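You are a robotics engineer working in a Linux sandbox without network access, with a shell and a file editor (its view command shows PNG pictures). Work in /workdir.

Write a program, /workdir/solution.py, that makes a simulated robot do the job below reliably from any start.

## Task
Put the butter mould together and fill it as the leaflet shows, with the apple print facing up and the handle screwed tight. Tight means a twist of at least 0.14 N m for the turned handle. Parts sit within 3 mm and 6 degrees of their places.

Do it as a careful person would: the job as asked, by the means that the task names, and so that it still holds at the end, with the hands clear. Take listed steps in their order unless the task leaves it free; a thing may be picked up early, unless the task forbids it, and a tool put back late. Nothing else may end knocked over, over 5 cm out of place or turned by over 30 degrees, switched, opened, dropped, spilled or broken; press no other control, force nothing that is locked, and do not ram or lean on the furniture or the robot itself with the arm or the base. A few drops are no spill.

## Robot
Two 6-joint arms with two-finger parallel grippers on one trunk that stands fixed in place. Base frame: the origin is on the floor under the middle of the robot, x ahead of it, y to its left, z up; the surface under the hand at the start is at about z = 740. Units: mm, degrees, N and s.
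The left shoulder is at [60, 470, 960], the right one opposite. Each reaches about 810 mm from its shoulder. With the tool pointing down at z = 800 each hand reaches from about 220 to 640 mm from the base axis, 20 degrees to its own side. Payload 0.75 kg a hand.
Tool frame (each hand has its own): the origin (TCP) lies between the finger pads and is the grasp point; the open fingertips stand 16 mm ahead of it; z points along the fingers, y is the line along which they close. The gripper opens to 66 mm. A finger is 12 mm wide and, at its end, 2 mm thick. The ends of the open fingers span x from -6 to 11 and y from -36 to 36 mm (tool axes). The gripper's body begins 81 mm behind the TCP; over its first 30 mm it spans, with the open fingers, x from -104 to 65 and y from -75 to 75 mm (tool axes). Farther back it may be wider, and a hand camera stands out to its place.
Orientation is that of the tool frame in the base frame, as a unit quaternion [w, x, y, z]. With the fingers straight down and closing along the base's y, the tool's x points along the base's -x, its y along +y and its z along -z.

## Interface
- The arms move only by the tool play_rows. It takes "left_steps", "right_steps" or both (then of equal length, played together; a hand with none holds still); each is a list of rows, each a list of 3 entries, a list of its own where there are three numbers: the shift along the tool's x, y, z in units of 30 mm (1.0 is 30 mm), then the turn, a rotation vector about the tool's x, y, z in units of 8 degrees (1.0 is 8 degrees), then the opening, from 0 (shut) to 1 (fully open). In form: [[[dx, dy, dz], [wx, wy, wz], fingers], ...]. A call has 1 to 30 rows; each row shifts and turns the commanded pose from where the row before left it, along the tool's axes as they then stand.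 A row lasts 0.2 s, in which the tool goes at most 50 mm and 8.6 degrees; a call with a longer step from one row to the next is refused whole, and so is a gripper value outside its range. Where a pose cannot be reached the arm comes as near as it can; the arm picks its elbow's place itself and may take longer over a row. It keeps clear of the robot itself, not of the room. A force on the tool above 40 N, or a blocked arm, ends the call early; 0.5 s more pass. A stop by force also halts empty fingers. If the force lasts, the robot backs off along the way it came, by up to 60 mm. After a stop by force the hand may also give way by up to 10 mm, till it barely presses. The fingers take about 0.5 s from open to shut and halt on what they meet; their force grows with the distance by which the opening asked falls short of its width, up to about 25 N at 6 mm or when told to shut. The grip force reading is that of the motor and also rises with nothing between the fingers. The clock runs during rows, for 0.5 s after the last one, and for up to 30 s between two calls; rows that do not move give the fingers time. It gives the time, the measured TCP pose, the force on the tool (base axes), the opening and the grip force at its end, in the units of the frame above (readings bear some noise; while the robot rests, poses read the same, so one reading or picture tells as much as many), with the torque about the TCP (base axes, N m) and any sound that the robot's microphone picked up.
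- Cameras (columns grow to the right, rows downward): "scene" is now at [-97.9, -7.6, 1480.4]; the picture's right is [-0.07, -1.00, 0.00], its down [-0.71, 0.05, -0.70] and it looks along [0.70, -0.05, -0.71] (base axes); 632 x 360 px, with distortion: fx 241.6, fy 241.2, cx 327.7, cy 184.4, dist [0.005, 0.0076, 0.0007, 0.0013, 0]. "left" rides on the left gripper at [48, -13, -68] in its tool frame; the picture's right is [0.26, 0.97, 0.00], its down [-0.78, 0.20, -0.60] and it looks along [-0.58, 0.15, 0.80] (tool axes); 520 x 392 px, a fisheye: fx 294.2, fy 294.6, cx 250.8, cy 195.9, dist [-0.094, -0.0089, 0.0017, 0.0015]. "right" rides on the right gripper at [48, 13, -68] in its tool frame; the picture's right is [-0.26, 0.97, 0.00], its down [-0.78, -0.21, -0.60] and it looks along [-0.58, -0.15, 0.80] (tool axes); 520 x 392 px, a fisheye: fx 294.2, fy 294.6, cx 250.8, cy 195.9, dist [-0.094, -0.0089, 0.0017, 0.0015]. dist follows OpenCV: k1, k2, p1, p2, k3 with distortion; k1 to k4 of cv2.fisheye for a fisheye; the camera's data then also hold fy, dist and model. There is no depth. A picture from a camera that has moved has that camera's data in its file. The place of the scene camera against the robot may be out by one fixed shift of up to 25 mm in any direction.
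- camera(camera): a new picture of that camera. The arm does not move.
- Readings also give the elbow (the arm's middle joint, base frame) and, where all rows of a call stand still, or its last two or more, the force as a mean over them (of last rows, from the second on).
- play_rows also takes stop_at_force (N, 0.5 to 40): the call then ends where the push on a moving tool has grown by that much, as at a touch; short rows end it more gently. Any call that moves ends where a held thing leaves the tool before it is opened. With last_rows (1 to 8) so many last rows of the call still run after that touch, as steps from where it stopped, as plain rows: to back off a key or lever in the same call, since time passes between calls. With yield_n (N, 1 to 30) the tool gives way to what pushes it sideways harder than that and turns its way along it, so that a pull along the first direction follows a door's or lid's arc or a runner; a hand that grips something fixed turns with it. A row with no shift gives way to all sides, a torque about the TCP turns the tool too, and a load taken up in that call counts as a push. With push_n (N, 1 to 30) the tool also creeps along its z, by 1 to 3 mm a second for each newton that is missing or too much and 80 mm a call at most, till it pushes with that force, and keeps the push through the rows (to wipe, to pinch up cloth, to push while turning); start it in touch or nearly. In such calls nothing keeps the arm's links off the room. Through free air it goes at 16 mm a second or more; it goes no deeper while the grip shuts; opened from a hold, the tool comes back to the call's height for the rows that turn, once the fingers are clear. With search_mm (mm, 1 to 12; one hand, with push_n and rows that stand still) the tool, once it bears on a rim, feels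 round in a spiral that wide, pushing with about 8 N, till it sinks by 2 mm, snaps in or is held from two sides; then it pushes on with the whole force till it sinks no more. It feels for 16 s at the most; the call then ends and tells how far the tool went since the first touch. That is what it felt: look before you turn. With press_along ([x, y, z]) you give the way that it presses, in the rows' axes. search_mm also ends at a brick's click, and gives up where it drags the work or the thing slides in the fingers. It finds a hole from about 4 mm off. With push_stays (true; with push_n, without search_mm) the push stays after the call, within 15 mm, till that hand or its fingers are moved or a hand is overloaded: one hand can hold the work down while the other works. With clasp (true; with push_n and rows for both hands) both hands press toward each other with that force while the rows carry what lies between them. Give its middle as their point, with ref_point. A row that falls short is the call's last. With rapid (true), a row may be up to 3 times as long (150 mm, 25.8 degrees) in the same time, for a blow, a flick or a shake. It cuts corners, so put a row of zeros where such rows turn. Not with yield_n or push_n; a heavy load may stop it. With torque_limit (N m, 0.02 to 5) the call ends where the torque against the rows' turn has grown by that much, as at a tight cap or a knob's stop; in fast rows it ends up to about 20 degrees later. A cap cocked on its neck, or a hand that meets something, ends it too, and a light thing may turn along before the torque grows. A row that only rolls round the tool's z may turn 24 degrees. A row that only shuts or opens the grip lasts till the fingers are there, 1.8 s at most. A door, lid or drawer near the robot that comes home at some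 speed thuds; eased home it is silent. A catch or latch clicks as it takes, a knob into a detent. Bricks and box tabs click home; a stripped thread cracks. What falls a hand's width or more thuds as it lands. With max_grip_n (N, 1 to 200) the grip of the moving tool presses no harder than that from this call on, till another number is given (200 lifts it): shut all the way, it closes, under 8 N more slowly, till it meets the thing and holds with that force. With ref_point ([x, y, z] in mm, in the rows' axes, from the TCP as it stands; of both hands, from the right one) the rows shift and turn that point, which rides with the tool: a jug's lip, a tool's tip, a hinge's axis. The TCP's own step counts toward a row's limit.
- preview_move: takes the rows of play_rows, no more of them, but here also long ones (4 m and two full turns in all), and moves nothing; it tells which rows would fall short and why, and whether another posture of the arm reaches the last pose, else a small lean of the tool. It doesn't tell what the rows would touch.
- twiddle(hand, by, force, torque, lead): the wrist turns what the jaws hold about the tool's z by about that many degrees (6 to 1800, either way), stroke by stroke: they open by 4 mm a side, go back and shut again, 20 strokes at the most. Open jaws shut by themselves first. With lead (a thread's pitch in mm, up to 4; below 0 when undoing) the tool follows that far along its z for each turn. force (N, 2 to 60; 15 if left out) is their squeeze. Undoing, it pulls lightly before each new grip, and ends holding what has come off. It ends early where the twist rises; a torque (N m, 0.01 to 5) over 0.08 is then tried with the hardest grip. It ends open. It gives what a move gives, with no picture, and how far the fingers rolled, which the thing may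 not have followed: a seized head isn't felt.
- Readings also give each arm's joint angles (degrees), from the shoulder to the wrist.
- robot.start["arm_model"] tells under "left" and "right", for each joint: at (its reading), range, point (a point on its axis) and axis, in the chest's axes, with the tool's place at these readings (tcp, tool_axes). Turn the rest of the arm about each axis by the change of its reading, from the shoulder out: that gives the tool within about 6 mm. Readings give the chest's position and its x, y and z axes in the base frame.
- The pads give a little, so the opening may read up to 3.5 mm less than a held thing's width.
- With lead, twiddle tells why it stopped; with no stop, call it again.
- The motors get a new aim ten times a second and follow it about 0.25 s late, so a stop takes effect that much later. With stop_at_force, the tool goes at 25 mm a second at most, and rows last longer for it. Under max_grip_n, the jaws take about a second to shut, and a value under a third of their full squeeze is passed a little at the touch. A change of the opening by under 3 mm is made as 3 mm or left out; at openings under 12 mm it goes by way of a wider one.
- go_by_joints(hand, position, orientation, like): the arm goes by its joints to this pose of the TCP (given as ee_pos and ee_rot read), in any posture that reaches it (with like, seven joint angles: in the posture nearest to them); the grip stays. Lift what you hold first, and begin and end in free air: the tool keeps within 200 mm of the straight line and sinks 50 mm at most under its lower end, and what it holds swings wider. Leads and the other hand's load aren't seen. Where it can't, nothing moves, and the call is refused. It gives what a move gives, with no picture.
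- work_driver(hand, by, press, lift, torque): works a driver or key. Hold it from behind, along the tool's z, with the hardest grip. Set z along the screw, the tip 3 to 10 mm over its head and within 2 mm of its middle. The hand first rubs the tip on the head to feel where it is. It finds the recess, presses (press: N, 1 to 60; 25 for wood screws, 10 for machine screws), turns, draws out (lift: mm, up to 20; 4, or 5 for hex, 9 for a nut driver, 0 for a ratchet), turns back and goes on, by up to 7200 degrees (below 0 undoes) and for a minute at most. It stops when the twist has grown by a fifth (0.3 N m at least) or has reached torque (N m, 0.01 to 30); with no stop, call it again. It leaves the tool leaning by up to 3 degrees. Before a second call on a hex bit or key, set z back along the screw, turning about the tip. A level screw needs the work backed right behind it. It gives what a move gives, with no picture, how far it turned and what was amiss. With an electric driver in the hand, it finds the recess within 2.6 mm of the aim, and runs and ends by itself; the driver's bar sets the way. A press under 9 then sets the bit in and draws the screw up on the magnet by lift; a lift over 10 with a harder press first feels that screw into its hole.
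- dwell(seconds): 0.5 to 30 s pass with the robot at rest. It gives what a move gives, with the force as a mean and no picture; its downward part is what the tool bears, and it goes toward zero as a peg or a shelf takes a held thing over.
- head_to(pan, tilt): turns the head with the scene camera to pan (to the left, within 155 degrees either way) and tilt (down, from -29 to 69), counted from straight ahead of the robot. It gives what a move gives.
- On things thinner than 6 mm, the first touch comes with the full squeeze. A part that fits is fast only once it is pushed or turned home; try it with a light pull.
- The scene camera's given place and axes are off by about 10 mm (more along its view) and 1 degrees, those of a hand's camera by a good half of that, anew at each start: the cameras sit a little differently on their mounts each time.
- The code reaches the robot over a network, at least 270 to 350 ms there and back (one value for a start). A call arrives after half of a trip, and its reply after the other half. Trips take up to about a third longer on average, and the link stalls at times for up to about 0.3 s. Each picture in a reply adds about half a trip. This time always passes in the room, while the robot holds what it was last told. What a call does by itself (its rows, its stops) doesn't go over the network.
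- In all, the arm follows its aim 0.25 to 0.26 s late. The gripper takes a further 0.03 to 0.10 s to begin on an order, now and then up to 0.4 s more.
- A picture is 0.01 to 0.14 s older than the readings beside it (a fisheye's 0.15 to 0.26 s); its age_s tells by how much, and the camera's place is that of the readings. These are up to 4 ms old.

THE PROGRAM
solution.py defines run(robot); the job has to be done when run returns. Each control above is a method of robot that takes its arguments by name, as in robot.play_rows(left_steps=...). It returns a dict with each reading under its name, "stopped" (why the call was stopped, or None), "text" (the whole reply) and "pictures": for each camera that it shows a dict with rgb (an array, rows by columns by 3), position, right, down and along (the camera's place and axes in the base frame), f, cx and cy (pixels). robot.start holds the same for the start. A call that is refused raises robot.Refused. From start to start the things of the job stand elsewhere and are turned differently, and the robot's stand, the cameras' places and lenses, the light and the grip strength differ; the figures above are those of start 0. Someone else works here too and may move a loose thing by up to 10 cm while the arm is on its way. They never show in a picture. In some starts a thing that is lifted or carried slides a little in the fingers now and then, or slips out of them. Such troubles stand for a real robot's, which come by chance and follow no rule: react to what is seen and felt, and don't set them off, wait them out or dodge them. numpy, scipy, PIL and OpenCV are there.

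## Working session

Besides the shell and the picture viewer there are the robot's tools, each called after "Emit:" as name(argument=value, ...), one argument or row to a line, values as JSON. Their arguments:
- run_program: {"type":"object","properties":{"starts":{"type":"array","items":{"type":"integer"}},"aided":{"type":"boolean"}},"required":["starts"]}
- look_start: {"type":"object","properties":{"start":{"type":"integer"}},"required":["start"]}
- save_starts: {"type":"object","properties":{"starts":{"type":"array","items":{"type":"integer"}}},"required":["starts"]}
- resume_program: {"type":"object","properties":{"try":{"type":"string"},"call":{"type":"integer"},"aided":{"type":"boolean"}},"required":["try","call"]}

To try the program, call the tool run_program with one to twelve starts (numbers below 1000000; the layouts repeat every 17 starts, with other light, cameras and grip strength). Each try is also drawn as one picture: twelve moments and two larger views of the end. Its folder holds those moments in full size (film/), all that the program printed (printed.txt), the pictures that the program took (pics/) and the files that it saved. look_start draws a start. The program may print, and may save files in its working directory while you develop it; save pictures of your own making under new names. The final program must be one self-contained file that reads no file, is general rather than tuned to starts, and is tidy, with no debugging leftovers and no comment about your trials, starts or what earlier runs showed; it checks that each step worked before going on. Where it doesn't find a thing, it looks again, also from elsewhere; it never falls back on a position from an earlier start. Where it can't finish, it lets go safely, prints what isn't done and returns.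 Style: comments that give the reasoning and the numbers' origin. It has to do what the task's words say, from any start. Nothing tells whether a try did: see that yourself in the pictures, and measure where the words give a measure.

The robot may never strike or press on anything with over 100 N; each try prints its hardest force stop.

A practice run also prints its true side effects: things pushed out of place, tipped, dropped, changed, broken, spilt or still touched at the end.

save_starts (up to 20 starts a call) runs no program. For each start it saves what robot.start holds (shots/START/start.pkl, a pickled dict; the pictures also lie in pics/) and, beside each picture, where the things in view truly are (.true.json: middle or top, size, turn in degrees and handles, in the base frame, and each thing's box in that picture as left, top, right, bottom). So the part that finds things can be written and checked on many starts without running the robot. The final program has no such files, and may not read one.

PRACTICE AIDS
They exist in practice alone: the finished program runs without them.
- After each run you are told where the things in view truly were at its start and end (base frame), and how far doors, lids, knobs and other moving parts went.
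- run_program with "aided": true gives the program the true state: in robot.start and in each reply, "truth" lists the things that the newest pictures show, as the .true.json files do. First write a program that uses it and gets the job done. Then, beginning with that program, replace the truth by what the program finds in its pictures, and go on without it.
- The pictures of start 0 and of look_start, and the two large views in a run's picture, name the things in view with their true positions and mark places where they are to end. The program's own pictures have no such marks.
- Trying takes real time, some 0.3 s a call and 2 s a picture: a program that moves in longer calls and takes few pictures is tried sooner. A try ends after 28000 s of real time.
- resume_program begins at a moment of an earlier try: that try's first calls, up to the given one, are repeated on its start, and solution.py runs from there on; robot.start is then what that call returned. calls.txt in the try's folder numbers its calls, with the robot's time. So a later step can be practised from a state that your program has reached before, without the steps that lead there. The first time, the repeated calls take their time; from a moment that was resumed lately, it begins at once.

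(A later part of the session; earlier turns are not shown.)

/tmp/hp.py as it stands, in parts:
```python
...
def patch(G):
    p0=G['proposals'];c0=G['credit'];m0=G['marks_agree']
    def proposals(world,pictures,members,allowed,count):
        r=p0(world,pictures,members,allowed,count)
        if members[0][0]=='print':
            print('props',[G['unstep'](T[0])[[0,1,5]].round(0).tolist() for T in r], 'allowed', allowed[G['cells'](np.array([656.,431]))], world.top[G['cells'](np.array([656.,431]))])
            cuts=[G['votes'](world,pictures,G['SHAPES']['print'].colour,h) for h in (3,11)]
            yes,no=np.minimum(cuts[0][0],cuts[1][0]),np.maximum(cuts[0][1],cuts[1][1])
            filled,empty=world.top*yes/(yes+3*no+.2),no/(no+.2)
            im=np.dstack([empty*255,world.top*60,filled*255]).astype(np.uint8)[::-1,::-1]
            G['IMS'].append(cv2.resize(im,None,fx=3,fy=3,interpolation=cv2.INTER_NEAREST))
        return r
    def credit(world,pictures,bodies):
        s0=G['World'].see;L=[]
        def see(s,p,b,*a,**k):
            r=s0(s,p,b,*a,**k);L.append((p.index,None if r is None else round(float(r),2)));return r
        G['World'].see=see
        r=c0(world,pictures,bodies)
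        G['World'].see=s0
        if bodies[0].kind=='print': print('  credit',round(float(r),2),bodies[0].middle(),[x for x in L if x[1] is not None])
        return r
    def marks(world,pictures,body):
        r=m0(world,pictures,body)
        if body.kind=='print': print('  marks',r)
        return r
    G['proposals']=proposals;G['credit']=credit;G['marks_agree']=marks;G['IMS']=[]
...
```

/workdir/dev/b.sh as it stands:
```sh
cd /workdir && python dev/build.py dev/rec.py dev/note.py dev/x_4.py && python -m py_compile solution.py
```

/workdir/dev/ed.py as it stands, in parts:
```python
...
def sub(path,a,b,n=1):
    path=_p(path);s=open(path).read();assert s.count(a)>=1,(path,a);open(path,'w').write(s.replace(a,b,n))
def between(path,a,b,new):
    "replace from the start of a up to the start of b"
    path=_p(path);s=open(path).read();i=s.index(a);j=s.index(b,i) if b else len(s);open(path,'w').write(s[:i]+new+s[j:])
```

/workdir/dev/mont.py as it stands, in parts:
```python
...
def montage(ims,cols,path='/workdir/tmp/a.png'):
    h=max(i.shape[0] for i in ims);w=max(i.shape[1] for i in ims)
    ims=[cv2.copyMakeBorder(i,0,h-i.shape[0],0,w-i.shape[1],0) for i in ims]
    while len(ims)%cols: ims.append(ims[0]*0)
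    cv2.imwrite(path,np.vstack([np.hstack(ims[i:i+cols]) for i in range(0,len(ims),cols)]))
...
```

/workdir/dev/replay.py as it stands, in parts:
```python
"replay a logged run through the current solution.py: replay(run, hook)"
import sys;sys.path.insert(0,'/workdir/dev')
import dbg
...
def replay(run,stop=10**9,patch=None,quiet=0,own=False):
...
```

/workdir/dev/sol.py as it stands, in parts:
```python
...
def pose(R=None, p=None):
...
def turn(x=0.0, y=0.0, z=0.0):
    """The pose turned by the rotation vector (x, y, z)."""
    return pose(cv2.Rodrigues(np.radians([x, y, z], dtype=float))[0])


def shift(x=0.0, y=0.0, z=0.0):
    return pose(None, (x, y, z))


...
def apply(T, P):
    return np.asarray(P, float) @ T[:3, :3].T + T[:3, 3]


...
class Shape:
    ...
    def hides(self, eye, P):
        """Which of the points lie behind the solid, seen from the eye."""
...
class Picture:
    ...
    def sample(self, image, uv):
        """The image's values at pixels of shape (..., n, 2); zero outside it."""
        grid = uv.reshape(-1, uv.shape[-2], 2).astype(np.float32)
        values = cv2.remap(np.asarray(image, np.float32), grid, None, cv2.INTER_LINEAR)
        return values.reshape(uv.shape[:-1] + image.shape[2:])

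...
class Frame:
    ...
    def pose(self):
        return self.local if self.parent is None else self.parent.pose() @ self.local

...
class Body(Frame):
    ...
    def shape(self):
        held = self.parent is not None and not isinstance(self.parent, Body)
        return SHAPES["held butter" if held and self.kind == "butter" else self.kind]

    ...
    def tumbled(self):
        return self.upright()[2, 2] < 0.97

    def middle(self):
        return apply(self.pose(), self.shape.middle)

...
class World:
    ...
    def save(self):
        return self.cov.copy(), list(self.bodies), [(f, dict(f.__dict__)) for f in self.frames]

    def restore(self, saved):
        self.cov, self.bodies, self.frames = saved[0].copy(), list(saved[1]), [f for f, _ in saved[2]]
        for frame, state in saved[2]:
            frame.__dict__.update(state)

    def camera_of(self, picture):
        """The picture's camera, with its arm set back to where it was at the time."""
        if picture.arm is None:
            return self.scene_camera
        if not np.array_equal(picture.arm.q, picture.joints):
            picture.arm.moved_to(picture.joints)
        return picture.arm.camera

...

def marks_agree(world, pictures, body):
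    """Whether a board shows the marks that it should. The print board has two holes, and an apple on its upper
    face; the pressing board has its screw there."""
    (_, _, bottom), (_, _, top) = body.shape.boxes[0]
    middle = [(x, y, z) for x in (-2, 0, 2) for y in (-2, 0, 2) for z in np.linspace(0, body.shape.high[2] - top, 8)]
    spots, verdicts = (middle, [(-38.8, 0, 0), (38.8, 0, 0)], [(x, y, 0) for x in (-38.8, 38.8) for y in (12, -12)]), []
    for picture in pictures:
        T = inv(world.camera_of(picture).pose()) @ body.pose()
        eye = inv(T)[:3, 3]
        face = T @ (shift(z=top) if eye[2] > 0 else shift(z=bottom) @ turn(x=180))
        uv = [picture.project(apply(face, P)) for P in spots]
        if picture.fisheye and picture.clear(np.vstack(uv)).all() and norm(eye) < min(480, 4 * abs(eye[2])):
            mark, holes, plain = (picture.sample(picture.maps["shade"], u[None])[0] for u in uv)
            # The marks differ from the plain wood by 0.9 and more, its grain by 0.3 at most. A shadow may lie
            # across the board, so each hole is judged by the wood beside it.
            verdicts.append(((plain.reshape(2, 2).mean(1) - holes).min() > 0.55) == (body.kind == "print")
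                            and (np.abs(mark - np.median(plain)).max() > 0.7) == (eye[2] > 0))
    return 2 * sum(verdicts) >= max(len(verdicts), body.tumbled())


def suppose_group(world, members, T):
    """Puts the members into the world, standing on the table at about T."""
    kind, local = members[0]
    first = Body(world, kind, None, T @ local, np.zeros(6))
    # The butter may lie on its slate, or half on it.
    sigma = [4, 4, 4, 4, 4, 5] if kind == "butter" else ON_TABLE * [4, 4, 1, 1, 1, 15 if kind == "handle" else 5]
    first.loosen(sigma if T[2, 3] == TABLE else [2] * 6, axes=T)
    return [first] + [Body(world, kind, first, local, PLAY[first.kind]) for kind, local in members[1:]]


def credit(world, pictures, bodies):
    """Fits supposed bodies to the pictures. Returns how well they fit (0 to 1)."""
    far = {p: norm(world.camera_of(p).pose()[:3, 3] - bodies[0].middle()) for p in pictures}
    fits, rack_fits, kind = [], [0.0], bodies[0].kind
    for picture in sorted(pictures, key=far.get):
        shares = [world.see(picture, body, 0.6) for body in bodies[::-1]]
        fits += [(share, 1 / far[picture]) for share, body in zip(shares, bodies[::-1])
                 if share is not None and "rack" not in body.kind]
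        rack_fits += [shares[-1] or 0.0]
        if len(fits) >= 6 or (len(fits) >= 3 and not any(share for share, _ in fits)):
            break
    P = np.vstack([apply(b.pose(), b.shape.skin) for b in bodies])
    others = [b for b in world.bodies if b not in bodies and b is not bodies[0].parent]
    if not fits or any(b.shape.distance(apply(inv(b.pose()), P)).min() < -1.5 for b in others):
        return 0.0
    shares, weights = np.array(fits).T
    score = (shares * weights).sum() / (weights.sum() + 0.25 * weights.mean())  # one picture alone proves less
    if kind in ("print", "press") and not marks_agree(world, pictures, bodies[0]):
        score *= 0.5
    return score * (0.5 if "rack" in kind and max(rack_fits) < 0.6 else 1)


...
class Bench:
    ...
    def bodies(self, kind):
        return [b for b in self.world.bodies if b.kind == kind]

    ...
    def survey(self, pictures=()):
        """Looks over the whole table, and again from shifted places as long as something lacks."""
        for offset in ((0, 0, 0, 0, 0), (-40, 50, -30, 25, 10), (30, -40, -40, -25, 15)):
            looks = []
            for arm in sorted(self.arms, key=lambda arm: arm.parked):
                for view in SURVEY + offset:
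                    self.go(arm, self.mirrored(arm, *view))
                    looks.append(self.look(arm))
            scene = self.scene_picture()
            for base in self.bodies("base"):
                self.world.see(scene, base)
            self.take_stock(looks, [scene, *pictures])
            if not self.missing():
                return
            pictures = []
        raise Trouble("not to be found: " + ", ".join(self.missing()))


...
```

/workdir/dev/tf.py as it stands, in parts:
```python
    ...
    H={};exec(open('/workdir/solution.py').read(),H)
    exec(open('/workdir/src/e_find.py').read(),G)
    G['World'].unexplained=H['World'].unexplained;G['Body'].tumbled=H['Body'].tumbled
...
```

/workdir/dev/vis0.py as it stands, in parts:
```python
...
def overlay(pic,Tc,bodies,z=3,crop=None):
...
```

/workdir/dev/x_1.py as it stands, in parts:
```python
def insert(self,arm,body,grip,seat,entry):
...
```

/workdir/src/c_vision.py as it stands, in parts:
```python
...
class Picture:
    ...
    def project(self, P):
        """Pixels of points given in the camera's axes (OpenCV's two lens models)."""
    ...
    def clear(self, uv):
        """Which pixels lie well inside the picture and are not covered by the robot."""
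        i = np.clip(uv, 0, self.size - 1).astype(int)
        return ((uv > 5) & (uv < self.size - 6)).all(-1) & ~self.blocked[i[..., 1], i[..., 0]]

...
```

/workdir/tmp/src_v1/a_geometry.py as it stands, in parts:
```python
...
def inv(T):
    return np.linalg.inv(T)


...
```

```bash
cd /workdir; cat src/d_world.py; grep -n "def \|^class " src/b_shapes.py src/c_vision.py
```

```text
# ----------------------------------------------------------------- estimator
# The arms read several degrees off, and the fits leave about a millimetre of play. So one Kalman
# filter carries everything that is uncertain: each arm's joint offsets, each camera's mount and
# each part's pose, as a tree of frames. Every picture corrects all of them together.

class Frame:
    """A pose relative to a parent frame (None: the room), with six uncertain numbers."""

    def __init__(self, world, parent, local, sigma):
        self.world, self.parent, self.local = world, parent, local
        self.slot = slice(len(world.cov), len(world.cov) + 6)
        world.frames.append(self)
        world.cov = np.pad(world.cov, (0, 6))
        world.cov[self.slot, self.slot] = np.diag(np.square(sigma))

    def pose(self):
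        return self.local if self.parent is None else self.parent.pose() @ self.local

    def own_motion(self):
        return adjoint(self.pose())

    def motion(self):
        """How this frame moves in the room with each of the filter's numbers."""
        G = np.zeros((6, len(self.world.cov))) if self.parent is None else self.parent.motion()
        G[:, self.slot] = self.own_motion()
        return G

    def relative(self, other):
        """How this frame moves against another (None: the room), in its own axes."""
        return adjoint(inv(self.pose())) @ (self.motion() - (0 if other is None else other.motion()))

    def correct(self, x):
        self.local = self.local @ step(x)

    def loosen(self, sigma, keep=1.0, axes=None):
        """Adds uncertainty along the given axes (a pose in the room); keep is the share of the old error that stays."""
        A = np.eye(6) if axes is None else adjoint(inv(self.pose()) @ axes)
        F, cov = A @ np.diag(np.ones(6) * keep) @ inv(A), self.world.cov
        cov[self.slot] = F @ cov[self.slot]
        cov[:, self.slot] = cov[:, self.slot] @ F.T
        cov[self.slot, self.slot] += A @ np.diag(np.square(sigma)) @ A.T

    def set_pose(self, T):
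        self.local = T if self.parent is None else inv(self.parent.pose()) @ T

    def attach(self, parent):
        """From now on this frame moves with another one."""
        T, F = self.pose(), np.eye(len(self.world.cov))
        F[self.slot] = self.relative(parent)
        self.world.cov = F @ self.world.cov @ F.T
        self.parent = parent
        self.set_pose(T)

    def rides_on(self, other):
        return self is other or (self.parent is not None and self.parent.rides_on(other))

    def group(self):
        """The bodies that move with this frame, itself first if it is one."""
        return sorted((b for b in self.world.bodies if b.rides_on(self)), key=lambda b: b is not self)


class Joints(Frame):
    """The end of an arm; its uncertain numbers are the offsets of the six joint readings."""

    def __init__(self, world, parent, side, q):
        super().__init__(world, parent, chain(side, q)[0], [1.0, 0.8, 0.8, 2.5, 2.5, 2.5])
        self.side, self.q, self.offset = side, q, np.zeros(6)

    def own_motion(self):
        _, points, axes = chain(self.side, self.q + self.offset)
        return adjoint(self.parent.pose()) @ np.vstack([np.radians(np.cross(points, axes)).T, axes.T])

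    def correct(self, x):
        self.offset = self.offset + x
        self.local = chain(self.side, self.q + self.offset)[0]


class Body(Frame):
    def __init__(self, world, kind, parent, local, sigma):
        super().__init__(world, parent, local, sigma)
        self.kind, self.lean = kind, 0
        world.bodies.append(self)

    @property
    def shape(self):
        held = self.parent is not None and not isinstance(self.parent, Body)
        return SHAPES["held butter" if held and self.kind == "butter" else self.kind]

    def tilt(self, lean):
        """How a board's pose changes as it tips about one edge of its foot."""
        return shift(z=0.09 * abs(lean)) @ (turn(x=lean) if self.kind == "side" else turn(y=lean))

    def set_lean(self, lean):
        self.local, self.lean = self.local @ inv(self.tilt(self.lean)) @ self.tilt(lean), lean

    def upright(self):
        """The pose without the lean, which is where shutting fingers bring a board."""
        return self.pose() @ inv(self.tilt(self.lean))

    def tumbled(self):
        return self.upright()[2, 2] < 0.97

    def middle(self):
        return apply(self.pose(), self.shape.middle)

    def root(self):
        """The rack or the base that this body stands in; else the body itself."""
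        return self.parent if isinstance(self.parent, Body) else self


class Linkage:
    """The frames of one arm: its foot, its joints, the tool and the camera on it."""

    # The cameras' nominal mounts, from the poses that come with their pictures.
    MOUNT = {"left": (47.362, -12.531, -67.542, -31.157, -23.953, 72.406),
             "right": (47.593, 12.637, -68.495, -25.668, -33.379, 100.801)}
    DRIFT = np.array([0.7, 0.7, 0.7, 0.17, 0.17, 0.17])  # what fixed joint offsets leave unexplained

    def __init__(self, world, side, q):
        self.world, self.side, self.width = world, side, 66.0
        self.foot = Frame(world, None, np.eye(4), [9.0, 3.0, 2.5, 0.25, 0.35, 0.1])
        self.joints = Joints(world, self.foot, side, q)
        self.tool = Frame(world, self.joints, np.eye(4), self.DRIFT)
        self.camera = Frame(world, self.tool, step(self.MOUNT[side]), [5, 5, 5, 0.4, 0.4, 0.4])
        world.arms.append(self)

    @property
    def q(self):
        return self.joints.q

    @property
    def other(self):
        return self.world.arms[self is self.world.arms[0]]

    def moved_to(self, q):
        """Takes new joint readings. The unexplained part of the error is forgotten over some 25 degrees of travel."""
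        keep = np.exp(-norm((q - self.q) * [1, 1, 1, 0.5, 0.5, 0.5]) / 25 - 0.01)
        self.joints.q = q
        self.joints.correct(np.zeros(6))
        self.tool.local = step(keep * unstep(self.tool.local))
        self.tool.loosen(self.DRIFT * np.sqrt(1 - keep ** 2), keep)

    def joints_for(self, T):
        """The readings at which the tool truly has pose T (or each pose of a stack)."""
        return solve_joints(self.side, inv(self.foot.local) @ T @ inv(self.tool.local)) - self.joints.offset

    def pose_at(self, q):
        """The tool's true pose at the readings q."""
        return self.foot.local @ chain(self.side, q + self.joints.offset)[0] @ self.tool.local

    def hulls(self):
        """The arm as convex clouds of points in the room."""
        T, points = self.tool.pose(), chain(self.side, self.q)[1]
        palm = np.array([(x, y, z) for x in (-60, 0, 70) for y in (-75, 0, 75) for z in (-81, -130)])
        ball = 55 * np.vstack([np.eye(3), -np.eye(3)])
        links = [(points[0], points[2]), (points[2], points[3]), (points[3], apply(T, (0, 0, -120)))]
        return ([apply(T, h) for h in Fingers(self.width).hulls()],
                [apply(T, palm)] + [(np.linspace(a, b, 5)[:, None] + ball).reshape(-1, 3) for a, b in links])


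class World:
    def __init__(self):
        self.cov, self.frames, self.bodies, self.arms = np.zeros((0, 0)), [], [], []
        self.random = np.random.default_rng(0)
        self.scene_camera, self.handled = None, collections.Counter()  # how often each kind of part was picked up
        self.lost = {}  # for each kind, the pose in which a part was last known
        self.balked = []  # places to which the fingers did not get down
        # Maps: the table's top, where nothing unknown stands on it, and how high unknown things may be.
        size = GRID.shape[:2]
        self.top, self.free, self.relief = np.ones(size, bool), np.zeros(size, bool), np.zeros(size)

    def save(self):
        return self.cov.copy(), list(self.bodies), [(f, dict(f.__dict__)) for f in self.frames]

    def restore(self, saved):
        self.cov, self.bodies, self.frames = saved[0].copy(), list(saved[1]), [f for f, _ in saved[2]]
        for frame, state in saved[2]:
            frame.__dict__.update(state)

    def camera_of(self, picture):
        """The picture's camera, with its arm set back to where it was at the time."""
        if picture.arm is None:
            return self.scene_camera
        if not np.array_equal(picture.arm.q, picture.joints):
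            picture.arm.moved_to(picture.joints)
        return picture.arm.camera

    @contextlib.contextmanager
    def reviewing(self):
        """Old pictures set the arms back; this brings them up to date afterwards."""
        now = [arm.q for arm in self.arms]
        yield
        for arm, q in zip(self.arms, now):
            arm.moved_to(q)

    def mask_robot(self, picture):
        to_camera, mask = inv(self.camera_of(picture).pose()), picture.blocked.astype(np.uint8)
        for arm in self.arms:
            fingers, rest = arm.hulls()
            for hull in fingers if arm is picture.arm else fingers + rest:
                P = apply(to_camera, hull)
                P = P[P[:, 2] > -0.2 * norm(P, axis=1)] if arm is picture.arm else P[P[:, 2] > 20]
                if len(P) > 2:
                    cv2.fillConvexPoly(mask, cv2.convexHull(picture.project(P).round().astype(np.int32)), 1)
        picture.blocked = cv2.dilate(mask, cv2.getStructuringElement(cv2.MORPH_ELLIPSE, (9, 9))) > 0

    def absorb(self, H, information, pull):
        """The Kalman update for a measurement of the six numbers H x, given in information form."""
        gain = self.cov @ H.T @ inv(np.eye(6) + information @ H @ self.cov @ H.T)
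        x = gain @ pull
        cov = self.cov - gain @ information @ H @ self.cov
        self.cov = (cov + cov.T) / 2
        for frame in self.frames:
            frame.correct(x[frame.slot])

    def sighting(self, picture, shape, T, ignore=()):
        """What the picture should show of a shape at T (camera's axes), among the known bodies."""
        to_camera, others = inv(self.camera_of(picture).pose()), [(shape, T)]
        here = apply(T, shape.middle)
        for body in self.bodies:
            U = to_camera @ body.pose()
            there = apply(U, body.shape.middle)
            apart = np.arccos(np.clip(unit(here) @ unit(there), -1, 1))
            if body not in ignore and apart < 1.6 * (shape.radius / norm(here) + body.shape.radius / norm(there)):
                others.append((body.shape, U))
        return Sighting(picture, shape, T, others)

    def unexplained(self, picture):
        """A map that is 1 where the picture shows neither the robot nor an edge of a known body."""
        to_camera, weights = inv(self.camera_of(picture).pose()), np.float32(~picture.blocked)
        for body in self.bodies:
            T = to_camera @ body.pose()
            seen = self.sighting(picture, body.shape, T, [body])
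            ends = [picture.project(apply(T, seen.points + k * seen.along)) for k in (-0.6, 0.6)]
            cv2.polylines(weights, np.int32(np.stack(ends, 1).round()), False, 0.2, 4)
        return weights

    def match(self, picture, frame, sight, least=0.55, present=False):
        """Fits a frame's shape to the picture and, if it fits, corrects the filter.

        sight(T) gives the Sighting for a pose; present says that the thing is known to be in view.
        Returns the share of edges found; None if too little is in view.
        """
        camera = self.camera_of(picture)
        T, H = inv(camera.pose()) @ frame.pose(), frame.relative(camera)
        cov, seen = H @ self.cov @ H.T, sight(T)
        if len(seen.points) < 20:
            return None
        J = seen.linearise(T)[2]
        spread = np.sqrt(np.einsum("nij,jk,nik->n", J, cov, J).mean())  # in pixels
        # A search over 5 pixels and 3 mm wide can mistake one edge for another unless most of the shape is in view.
        extent = np.sqrt(np.trace(cov[:3, :3]) + np.trace(cov[3:, 3:]) * np.radians(seen.shape.radius / 2) ** 2)
        doubtful = spread > 5 and extent > 3 and not present
        fits = [seen.refine(T, cov, np.zeros(6))] if spread < 12 or present else []
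        if spread > 1.2 and (not doubtful or seen.in_view >= 0.5):
            for by_colour in (True, False) if present else (True,):
                x = seen.search(T, cov, self.random, by_colour)
                there = sight(T @ step(x))
                if len(there.points) >= 20:
                    fits.append(there.refine(T, cov, x))
        if not fits:
            return None
        x, information, pull, share = max(fits, key=lambda fit: fit[3])
        if doubtful:
            if seen.in_view < 0.5 and share < 0.8:
                return None
            least = max(least, 0.7)
        if share >= least:
            self.absorb(H, information, pull)
            if np.abs(x).max() > 1.5:
                # A large correction is not linear in the filter's numbers: make the rest of it as well.
                H = frame.relative(camera)
                rest = unstep(inv(inv(camera.pose()) @ frame.pose()) @ T @ step(x))
                x = self.cov @ H.T @ np.linalg.solve(H @ self.cov @ H.T + 1e-6 * np.eye(6), rest)
                for f in self.frames:
                    f.correct(x[f.slot])
        return share if share >= least else 0.0 if seen.in_view > 0.25 else None

    def in_view(self, picture, body):
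        camera = self.camera_of(picture).pose()
        seen = self.sighting(picture, body.shape, inv(camera) @ body.pose(), [body])
        return len(seen.points) >= 30 and seen.in_view > 0.15 and norm(camera[:3, 3] - body.middle()) < 330

    def see(self, picture, body, least=0.55, present=False):
        return self.match(picture, body, lambda T: self.sighting(picture, body.shape, T, [body]), least, present)

    def follow(self, picture, body, suppose, guesses, enough, doubt=lambda: 0.0):
        """Matches a body that may have moved, trying suppose(guess) for each guess until the fit is good enough.
        guesses tells by how much better each one has to fit, and doubt() how much the outcome adds to that.
        Returns the share of edges found."""
        before, best = self.save(), (0.0, 0.0, None)
        for guess in sorted(guesses, key=guesses.get):
            suppose(guess)
            share = self.see(picture, body, 0.55 + 1.2 * guesses[guess], present=True) or 0.0
            if share - guesses[guess] - doubt() > best[0]:
                best = share - guesses[guess] - doubt(), share, self.save()
            self.restore(before)
            if best[1] >= enough:
                break
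        self.restore(best[2] or before)
        return best[1]

    def observe(self, picture, skip=()):
        """Matches all bodies near enough to be measured, the largest in the picture first."""
        eye = self.camera_of(picture).pose()[:3, 3]
        size = {b: b.shape.radius / norm(b.middle() - eye) for b in self.bodies}
        near = [b for b in self.bodies if norm(b.middle() - eye) < 520 and b not in skip]
        return {b: self.see(picture, b) for b in sorted(near, key=size.get, reverse=True)}


src/b_shapes.py:3:class Shape:
src/b_shapes.py:12:    def __init__(self, colour, boxes=(), turned=(), rings=(), chamfer=lambda x, y, z: 0.0, inner=0.5):
src/b_shapes.py:30:    def _box_edges(self, box, chamfer):
src/b_shapes.py:50:    def _ring(x, y, z, radius, normal_a, normal_b):
src/b_shapes.py:57:    def _in_boxes(self, P):
src/b_shapes.py:60:    def _skin(self):
src/b_shapes.py:69:    def outline(self, eye):
src/b_shapes.py:89:    def hides(self, eye, P):
src/b_shapes.py:104:    def distance(self, P):
src/b_shapes.py:110:def both(*boxes, axis):
src/b_shapes.py:116:def rack(length, width, slot, gap):
src/b_shapes.py:150:class Fingers:
src/b_shapes.py:160:    def __init__(self, width):
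src/b_shapes.py:165:    def outline(self, eye):
src/b_shapes.py:175:    def hulls(self):
src/c_vision.py:3:def white_balance(rgb):
src/c_vision.py:12:class Picture:
src/c_vision.py:15:    def __init__(self, data, gains, arm=None):
src/c_vision.py:35:    def project(self, P):
src/c_vision.py:48:    def sample(self, image, uv):
src/c_vision.py:54:    def clear(self, uv):
src/c_vision.py:60:    def slope(self, name, blur):
src/c_vision.py:65:    def steepness(self, name, blur, uv, normal):
src/c_vision.py:69:    def find_edges(self, uv, normal, spread):
src/c_vision.py:86:class Sighting:
src/c_vision.py:89:    def __init__(self, picture, shape, T, others=()):
src/c_vision.py:104:    def linearise(self, T):
src/c_vision.py:113:    def search(self, T, cov, random, by_colour):
src/c_vision.py:142:    def refine(self, T, cov, x):
src/c_vision.py:164:    def colour_share(self, T):
```

```bash
cd /workdir; sed -n 85,148p src/b_shapes.py; sed -n 84,104p src/c_vision.py; cat dev/ed.py; cat > /tmp/hp2.py <<'E'
import sys;sys.path.insert(0,'/workdir/dev')
from replay import *
def patch(G):
    c0=G['credit']
    def credit(world,pictures,bodies):
        r=c0(world,pictures,bodies)
        b=bodies[0]
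        if b.kind=='print' and r>0.4:
            print('credit',r,b.middle())
            for p in pictures:
                if not p.fisheye: continue
                C=G['inv'](world.camera_of(p).pose());T=C@b.pose();eye=G['inv'](T)[:3,3]
                uv=p.project(G['apply'](T,[(0,0,12),(-38.8,0,12),(38.8,0,12)]))
                if p.clear(uv).all() and np.linalg.norm(eye)<min(480,4*abs(eye[2])):
                    c=uv[0].astype(int);im=overlay(world,p,4,extra=[G['apply'](T,[(0,0,12),(-38.8,0,12),(38.8,0,12)])])
                    im=cv2.copyMakeBorder(im,300,300,300,300,cv2.BORDER_CONSTANT)
                    x,y=(520-c[0])*4+300,(392-c[1])*4+300
                    im=im[y-220:y+220,x-260:x+260].copy();cv2.putText(im,str(p.index),(5,20),0,.6,(0,255,255),2);G['IMS'].append(im)
        return r
    G['credit']=credit;G['IMS']=[]
G=replay(sys.argv[1],int(sys.argv[2]),patch)
montage(G['IMS'],3)
E
python /tmp/hp2.py 064_start209 200 | grep credit
```

```text
                                  np.tile(np.r_[slope * u, 1] * (z1 - z0) / 3, (3, 1)),
                                  np.tile(unit(np.r_[u, -slope]), (3, 1)), np.full(3, self.edge[-1] + len(parts))))
        return [np.concatenate(column) for column in zip(*parts)]

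    def hides(self, eye, P):
        """Which of the points lie behind the solid, seen from the eye."""
        far = norm(P - eye, axis=1)
        ray = (P - eye) / far[:, None] + 1e-9
        thin = 0.2  # lets the solid's own silhouette through
        a, b = ((corner - eye) / ray[:, None] for corner in (self.blocks[:, 0] + thin, self.blocks[:, 1] - thin))
        enter, leave = np.minimum(a, b).max(2), np.minimum(np.maximum(a, b).min(2), far[:, None] - 2.5)
        hit = (enter < leave) & (leave > 0)
        for k, (centre, profile) in enumerate(self.turned, len(self.boxes)):
            i = np.nonzero(hit[:, k])[0]
            Q = eye + ray[i] * np.linspace(enter[i, k], leave[i, k], 16)[..., None]
            inside = norm(Q[..., :2] - centre, axis=-1) < np.interp(Q[..., 2], *profile.T) - 0.3
            hit[i, k] = inside.any(0)
        return hit.any(1)

    def distance(self, P):
        """Distance of each point from the solid, below zero inside it."""
        d = np.maximum(self.blocks[:, 0] - P[..., None, :], P[..., None, :] - self.blocks[:, 1])
        return (norm(np.maximum(d, 0), axis=-1) + np.minimum(d.max(-1), 0)).min(-1)


def both(*boxes, axis):
    """The boxes and their mirror images along x (axis 0) or y (axis 1)."""
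    i = 2 * axis
    return [c for b in boxes for c in (b, (*b[:i], -b[i + 1], -b[i], *b[i + 2:]))]


def rack(length, width, slot, gap):
    """A plate with two slots, each between two rails."""
    rails = [(-length, length, y - 3, y + 3, 8, 18.7) for y in (slot - gap - 3, slot + gap + 3)]
    return Shape("grey", [(-length, length, -width, width, 0, 8)] + both(*rails, axis=1))


# Sizes measured in close pictures. Each origin is the middle of the part's foot; the bottom
# edges are eased, so they show 1 mm above it. A side's grooves face its +y.
SHAPES = {
    "base": Shape("wood", [(-108, 108, -61.7, 61.7, 1, 13.7), (-89.3, 89.3, -29.1, 29.1, 13.7, 23.3)]
                  + both((-89.3, 89.3, 42.5, 61.7, 13.7, 23.3), axis=1)
                  + both((89.3, 108, -61.7, 61.7, 13.7, 23.3), axis=0),
                  [(x, 0, [(23.3, 3.8), (31.7, 3.8), (33, 2.5)]) for x in (-39.1, 39.1)],
                  chamfer=lambda x, y, z: 0.8 * (abs(x) < 100) * (abs(y) < 50) * (z > 23)),
    "print": Shape("wood", [(-50.1, 50.1, -28.6, 28.6, 1, 12.3)], rings=[(x, 0, 12.3, 5.0) for x in (-39, 39)]),
    "side": Shape("wood", [(-51.25, 51.25, -6, 6, 1, 76)]
                  + both((51.25, 62.5, -6, 2.05, 1, 76), (62.5, 68.7, -6, 6, 1, 76), (68.7, 80, -6, 6, 1, 69.1),
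                         (80, 88.2, -6, 6, 1, 76), axis=0),
                  chamfer=lambda x, y, z: 1.1 * (z > 75.5)
                  * np.where(abs(x) < 51.3, y > 2.1, (abs(y) < 5.6) * (abs(abs(x) - 74) < 8))),
    "end": Shape("wood", [(-5, 5, -33, 33, 1, 65.5)], chamfer=lambda x, y, z: 0.7 * (z > 65)),
    "clamp": Shape("wood", [(-5, 5, -52.2, 52.2, 18.2, 36.4)] + both((-5, 5, 42.6, 52.2, 1, 18.2), axis=1),
                   chamfer=lambda x, y, z: 1.5 * (z > 36)),
    "butter": Shape("butter", [(-48.9, 48.9, -26.75, 26.75, 0, 44)], chamfer=lambda x, y, z: 1.6, inner=0),
    "held butter": Shape("butter", [(-49, 49, -26.2, 26.2, 0, 44)], chamfer=lambda x, y, z: 1.6, inner=0),  # it gives
    "press": Shape("wood", [(-50.3, 50.3, -28.3, 28.3, 1, 15.5)], [(0, 0, [(15.5, 3.8), (29.2, 3.8), (30, 3)])]),
    "handle": Shape("wood", turned=[(0, 0, [(0, 12.8), (4, 12.8), (10, 9.9), (14.7, 9.9),
                                            (22.4, 16.7), (36.9, 16.7), (42, 10.1)])], inner=0.1),
    "slate": Shape("grey", [(-65, 65, -42, 42, 0, 7)]),
    "long rack": rack(70, 44, 28.2, 7.3),
    "short rack": rack(30, 41, 26.3, 6.3),
}



class Sighting:
    """The edges of a shape that a picture should show when the shape has pose T in the camera's axes."""

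    def __init__(self, picture, shape, T, others=()):
        self.picture, self.shape = picture, shape
        columns = shape.outline(inv(T)[:3, 3])
        P = apply(T, np.vstack([columns[0], shape.skin]))
        seen = picture.clear(picture.project(P)) & (P[:, 2] > 0.35 * norm(P, axis=1))
        n = len(columns[0])
        for other, U in others:
            i = np.nonzero(seen[:n] if other is shape and U is T else seen)[0]
            seen[i] = ~other.hides(inv(U)[:3, 3], apply(inv(U), P[i]))
        self.points, self.along, self.out, self.edge = (c[seen[:n]] for c in columns)
        # Points less than 4 pixels apart tell the same.
        start, end = (picture.project(apply(T, P)) for P in (self.points, self.points + self.along))
        self.weight = np.where(self.out.any(1), 1.0, shape.inner) * np.minimum(norm(end - start, axis=1) / 4, 1)
        self.skin, self.in_view = shape.skin[seen[n:]], seen[n:].mean()

    def linearise(self, T):
import os
def _p(path): return '/workdir/'+path if os.path.exists('/workdir/'+path) else f'/workdir/src/{path}.py'
def sub(path,a,b,n=1):
    path=_p(path);s=open(path).read();assert s.count(a)>=1,(path,a);open(path,'w').write(s.replace(a,b,n))
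def between(path,a,b,new):
    "replace from the start of a up to the start of b"
    path=_p(path);s=open(path).read();i=s.index(a);j=s.index(b,i) if b else len(s);open(path,'w').write(s[:i]+new+s[j:])
credit 0.4623805749092138 [672.3 413.7 746.7]
credit 0.4356630461301979 [670.1 413.9 746.7]
```

View /workdir/tmp/a.png

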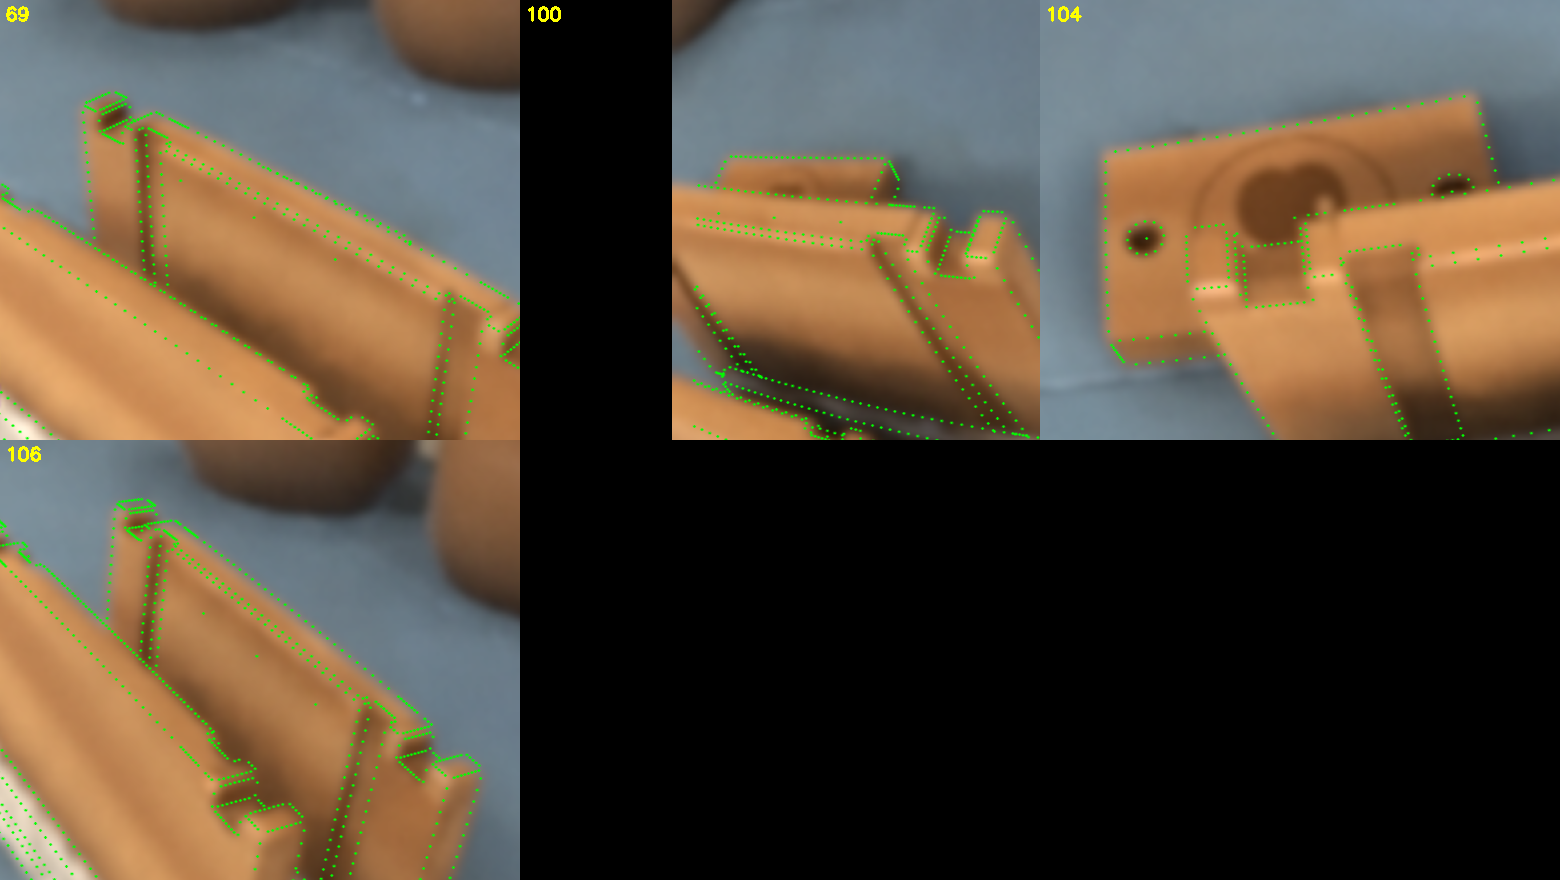

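```bash
cd /workdir; cp -r src tmp/src_bak12; cd dev; python - <<'E'
from ed import *
between('e_find','def marks_agree','def suppose_group','''def marks_credit(world, pictures, body):
    """1 if a board shows the marks that it should, 0.5 if it does not, and 0.8 if they are hidden. The print board
    has two holes, and an apple on its upper face; the pressing board has its screw there."""
    (_, _, bottom), (_, _, top) = body.shape.boxes[0]
    middle = [(x, y, z) for x in (-2, 0, 2) for y in (-2, 0, 2) for z in np.linspace(0, body.shape.high[2] - top, 8)]
    spots, verdicts = (middle, [(-38.8, 0, 0), (38.8, 0, 0)], [(x, y, 0) for x in (-38.8, 38.8) for y in (12, -12)]), []
    walls = [(b.shape, inv(b.pose()) @ body.pose()) for b in world.bodies if b.kind in ("side", "end", "butter")]
    for picture in pictures:
        T = inv(world.camera_of(picture).pose()) @ body.pose()
        eye = inv(T)[:3, 3]
        points = [apply(shift(z=top) if eye[2] > 0 else shift(z=bottom) @ turn(x=180), P) for P in spots]
        uv = [picture.project(apply(T, P)) for P in points]
        if any(shape.hides(apply(U, eye), apply(U, np.vstack(points))).any() for shape, U in walls):
            continue
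        if picture.fisheye and picture.clear(np.vstack(uv)).all() and norm(eye) < min(480, 4 * abs(eye[2])):
            mark, holes, plain = (picture.sample(picture.maps["shade"], u[None])[0] for u in uv)
            # The marks differ from the plain wood by 0.9 and more, its grain by 0.3 at most. A shadow may lie
            # across the board, so each hole is judged by the wood beside it.
            verdicts.append(((plain.reshape(2, 2).mean(1) - holes).min() > 0.55) == (body.kind == "print")
                            and (np.abs(mark - np.median(plain)).max() > 0.7) == (eye[2] > 0))
    if not verdicts:
        return 0.5 if body.tumbled() else 0.8  # only the marks tell which way up a fallen board lies
    return 1.0 if 2 * sum(verdicts) >= len(verdicts) else 0.5


''')
sub('e_find','''    if kind in ("print", "press") and not marks_agree(world, pictures, bodies[0]):
        score *= 0.5
''','''    if kind in ("print", "press"):
        score *= marks_credit(world, pictures, bodies[0])
''')
sub('h_job','''        """Looks over the whole table, and again from shifted places as long as something lacks."""
        for offset in ((0, 0, 0, 0, 0), (-40, 50, -30, 25, 10), (30, -40, -40, -25, 15)):
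''','''        """Looks over the whole table, and again from shifted places as long as something lacks. The last of
        them are as far out as the hands go, to see behind the racks."""
        for offset in ((0, 0, 0, 0, 0), (-40, 50, -30, 25, 10), (30, -40, -40, -25, 15), (75, 30, 0, -10, 0)):
''')
E
cd ..; grep -n "marks_agree" src/* dev/*.py; sh dev/b.sh; sed -i 's/marks_agree/marks_credit/g' /tmp/hp.py; python /tmp/hp.py 064_start209 95 | tail -22; ls dev
```

```text
dev/fd.py:5:    cr=G['credit'];ma=G['marks_agree'];tb=G['tumbles']
dev/fd.py:10:    G['credit']=credit;G['marks_agree']=marks
dev/mk.py:15:    ma=G['marks_agree'];G['marks_agree']=marks
dev/mk2.py:14:    LAST=[];ma=G['marks_agree'];G['marks_agree']=marks;cr=G['credit']
dev/sol.py:992:def marks_agree(world, pictures, body):
dev/sol.py:1039:    if kind in ("print", "press") and not marks_agree(world, pictures, bodies[0]):
  marks 0.5
  credit 0.22 [311.2 376.9 746.7] [(47, 0.0), (49, 0.93), (30, 0.0), (16, 0.69), (26, 0.79), (28, 0.69)]
[60] find ['print'] None None
[60] find ['press'] 0.71 [318.9 375.9 755.5]
[60] find ['clamp'] 0.88 [598.9 -248.9 758.7]
[60] find ['clamp'] 0.87 [736.0 -352.2 758.7]
[60] find ['handle'] 0.91 [469.0 -333.4 756.7]
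[60] find ['slate'] 0.86 [465.0 -149.3 743.5]
props [[676.0, 416.0, 96.0], [656.0, 436.0, 0.0], [680.0, 432.0, 132.0], [640.0, 288.0, 12.0], [676.0, 440.0, 102.0], [660.0, 432.0, 30.0]] allowed True True
  marks 0.8
  credit 0.74 [672.3 413.7 746.7] [(73, 0.97), (71, 0.95), (69, 0.98), (63, 1.0), (92, 0.94)]
  marks 0.8
  credit 0.16 [652.9 435.4 746.6] [(73, 0.0), (71, 0.0), (69, 0.72), (63, 0.0), (92, 0.84)]
  marks 0.8
  credit 0.0 [680.  432.  746.6] [(73, 0.0), (71, 0.0), (63, 0.0)]
  credit 0.0 [643.  289.7 746.7] [(65, 0.83)]
  marks 0.8
  credit 0.13 [672.1 438.4 746.6] [(73, 0.0), (71, 0.0), (69, 0.8), (63, 0.0), (92, 0.0)]
  credit 0.0 [660.  432.  746.6] [(73, 0.0), (71, 0.0), (63, 0.0)]
[91] find ['print'] 0.74 [672.3 413.7 746.7]
[91] site 7 [300.0 -60.0 90.0] 1.52 []
[93] confirm base 0.84 [-2.0 -0.5 0.7 -0.1 0.2 0.1]
b.sh
ba.py
ba2.py
bi.py
bs.py
build.py
cal1.py
cal2.py
cl.py
cl2.py
cmp.py
crops.py
dbg.py
dr.py
ed.py
es.py
f1.py
fc.py
fd.py
final.py
fing.py
fr1.py
fz.py
fz2.py
fz3.py
hb.py
hc.py
hf.py
hh.py
hr.py
hs.py
hx.py
jl.py
k1.py
k2.py
kin.py
kin0.py
lay.py
lj.py
lk.py
ln.py
ls.py
mem.py
mk.py
mk2.py
models0.py
mont.py
ms.py
n.sh
nc.py
note.py
ov.py
p1.py
p2.py
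pm.py
pp.py
raw.py
rec.py
rect.py
replay.py
res.sh
rk.py
rp.py
same.py
show.py
sl.py
slips.py
snd.py
sol.py
st1.py
st2.py
st3.py
sv.py
sw.py
t1.py
t2.py
t3.py
t4.py
t5.py
t6.py
t7.py
t8.py
t9.py
tf.py
tr.py
vis0.py
x_1.py
x_2.py
x_3.py
x_4.py
x_5.py
x_6.py
x_7.py
x_8.py
x_9.py
x_anch.py
x_band.py
x_band2.py
x_survey.py
x_truth.py
xlib.py
```

```bash
cd /workdir; cat dev/sv.py dev/mk2.py; ls runs/*/log.pkl | wc -l; nproc; grep -l "find \['pr.*" runs/0[4-6]*/notes.txt | while read f; do n=$(grep -c "find \['pr\|find in pr" $f); [ $n -gt 2 ] && echo $f $n; done; cat dev/b.sh dev/res.sh
```

```text
"replays the survey of logged runs with the present program and compares with the truth"
import sys;sys.path.insert(0,'/workdir/dev')
from replay import *
maps=[]
for run in sys.argv[1:]:
    log=[]
    def patch(G):
        c0=G['credit'];f0=G['find']
        def credit(w,p,b):
            s=c0(w,p,b);log[-1][1]+=1;return s
        def find(w,p,m,*a):
            log.append(['+'.join(k[:5] for k,_ in m),0]);r=f0(w,p,m,*a);log[-1].append('' if r else 'NONE');return r
        G['credit'],G['find']=credit,find
        def stop(s,*a): raise Done()
        G['Job'].advance=stop
    t=time.time();G=replay(run,10**6,patch,10**6);W=G['WORLD']
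    T=truths(int(run.split('start')[1])%17);d=[]
    for b in W.bodies:
        c=min((np.array(t['centre'][:2])-b.middle()[:2] for t in T if KIND[t['name']]==b.kind),key=np.linalg.norm,default=None)
        if c is not None: d.append((b.kind,c))
    m=np.median([c for _,c in d],0)
    print(run,'%.0fs'%(time.time()-t),len(W.bodies),m.round(),[(k,(c-m).round().tolist()) for k,c in d if np.linalg.norm(c-m)>8],' '.join(f'{a}:{n}{r}' for a,n,r in log if n>3 or r))
    im=np.dstack([W.top*100,W.free*120,W.free*120]).astype(np.uint8)
    for b in W.bodies: im[G['cells'](apply(b.pose(),b.shape.points))]=(0,255,0)
    maps.append(cv2.resize(im[::-1,::-1],None,fx=1.3,fy=1.3,interpolation=0))
montage(maps,3)
from ov import *
def patch(G):
    def marks(world,pictures,body):
        inv,apply,shift,turn=G['inv'],G['apply'],G['shift'],G['turn']
        (_, _, bottom), (_, _, top) = body.shape.boxes[0]
        spots=[(x,y,0) for x in(-38.8,38.8) for y in(0,-12,12)];out=[]
        for picture in pictures:
            T = inv(world.camera_of(picture).pose()) @ body.pose();eye = inv(T)[:3, 3]
            uv = picture.project(apply(T @ shift(z=top), spots))
            if picture.fisheye and picture.clear(uv).all() and np.linalg.norm(eye) < min(480, 4 * abs(eye[2])) and eye[2]>0:
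                s=picture.sample(picture.maps["shade"], uv[None]).reshape(2,3);out.append(np.sort(s[:,1:].mean(1)-s[:,0]))
        r=ma(world,pictures,body);LAST[:]=[out,r]
        return True
    LAST=[];ma=G['marks_agree'];G['marks_agree']=marks;cr=G['credit']
    def credit(w,p,b):
        LAST[:]=[];s=cr(w,p,b)
        if LAST:
            if s>0.7: print(b[0].kind,round(s,2),LAST[1],' '.join(f'{a:.1f}/{c:.1f}' for a,c in LAST[0]))
            if not LAST[1]: s*=0.5
        return s
    G['credit']=credit
for run in sys.argv[1:]:
    print(run);from_ck(run,0,cks(run)[0]+1,patch,False,True)
72
2
runs/040_start80/notes.txt 10
runs/040_start82/notes.txt 3
runs/042_start77/notes.txt 4
runs/043_start64/notes.txt 4
runs/043_start65/notes.txt 3
runs/043_start76/notes.txt 3
runs/043_start78/notes.txt 3
runs/044_start100/notes.txt 4
runs/044_start84/notes.txt 4
runs/045_start151/notes.txt 4
runs/045_start94/notes.txt 3
runs/045_start97/notes.txt 3
runs/047_start152/notes.txt 3
runs/047_start168/notes.txt 3
runs/052_start169/notes.txt 3
runs/052_start172/notes.txt 3
runs/064_start209/notes.txt 4
cd /workdir && python dev/build.py dev/rec.py dev/note.py dev/x_4.py && python -m py_compile solution.py
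# res.sh RUN CK STEPS: builds a program that resumes at a checkpoint and ends after so many steps
cd /workdir; cat > tmp/res.py <<X
RESUME='/workdir/runs/$1/ck$2.pkl'
_ck=checkpoint;_n=[0]
def checkpoint(J):
    _n[0]+=1
    if _n[0]>$3: raise SystemExit
    _ck(J)
X
python dev/build.py dev/rec.py dev/note.py dev/x_4.py tmp/res.py
```

```bash
cd /workdir; cat > /tmp/mk3.py <<'E'
import sys;sys.path.insert(0,'/workdir/dev')
from replay import *
src=open('/workdir/src/e_find.py').read();new=src[src.index('def marks_credit'):src.index('def suppose_group')]
def patch(G):
    exec(new,G);m0=G['marks_agree'];c0=G['credit'];L=[]
    def marks(w,p,b):
        s=w.save();qs=[a.q for a in w.arms]
        n=G['marks_credit'](w,p,b);w.restore(s)
        r=m0(w,p,b);L[:]=[r,n];return r
    def credit(w,p,b):
        L[:]=[];s=c0(w,p,b)
        if L:
            raw=s if L[0] else 2*s
            if raw>0.6 and (1.0 if L[0] else .5)!=L[1]: print('   ',G['F'].i,b[0].kind,'raw %.2f'%raw,L,b[0].middle(),round(b[0].pose()[2,2],2),flush=True)
        return s
    G['marks_agree']=marks;G['credit']=credit
import re
for run in sys.argv[1:]:
    ns=[int(m) for m in re.findall(r"\[(\d+)\] find (?:\['|in )pr",open(f'/workdir/runs/{run}/notes.txt').read())]
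    if not ns: continue
    print(run,max(ns),flush=True)
    try: replay(run,max(ns)+2,patch,10**6,True)
    except Exception as e: print('ERR',repr(e)[:100])
E
R=$(ls -d runs/04[2-9]*/log.pkl runs/05*/log.pkl runs/06*/log.pkl | cut -d/ -f2); echo $R | wc -w
A=$(echo "$R" | awk 'NR%2'); B=$(echo "$R" | awk 'NR%2==0')
(OMP_NUM_THREADS=1 timeout 560 python /tmp/mk3.py $A > /tmp/mkA.txt 2>&1 &) ; OMP_NUM_THREADS=1 timeout 560 python /tmp/mk3.py $B > /tmp/mkB.txt 2>&1; grep -v "^Mishap\|^Stopped\|^skipped\|^extra" /tmp/mkA.txt /tmp/mkB.txt -h
```

```text
23
043_start61 60
ERR NameError("name 'norm' is not defined")
043_start74 60
ERR NameError("name 'norm' is not defined")
045_start141 60
ERR NameError("name 'norm' is not defined")
045_start143 60
ERR NameError("name 'norm' is not defined")
045_start99 60
ERR NameError("name 'norm' is not defined")
047_start149 60
052_start167 60
055_start204 60
064_start213 66
043_start65 122
ERR NameError("name 'norm' is not defined")
044_start89 60
ERR NameError("name 'norm' is not defined")
045_start142 60
ERR NameError("name 'norm' is not defined")
045_start98 60
ERR NameError("name 'norm' is not defined")
047_start150 60
051_start164 80
055_start200 60
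064_start209 122
    92 print raw 0.93 [np.False_, 0.8] [672.3 413.7 746.7] 1.0
    123 print raw 0.87 [np.False_, 0.8] [670.2 413.9 746.7] 1.0
```

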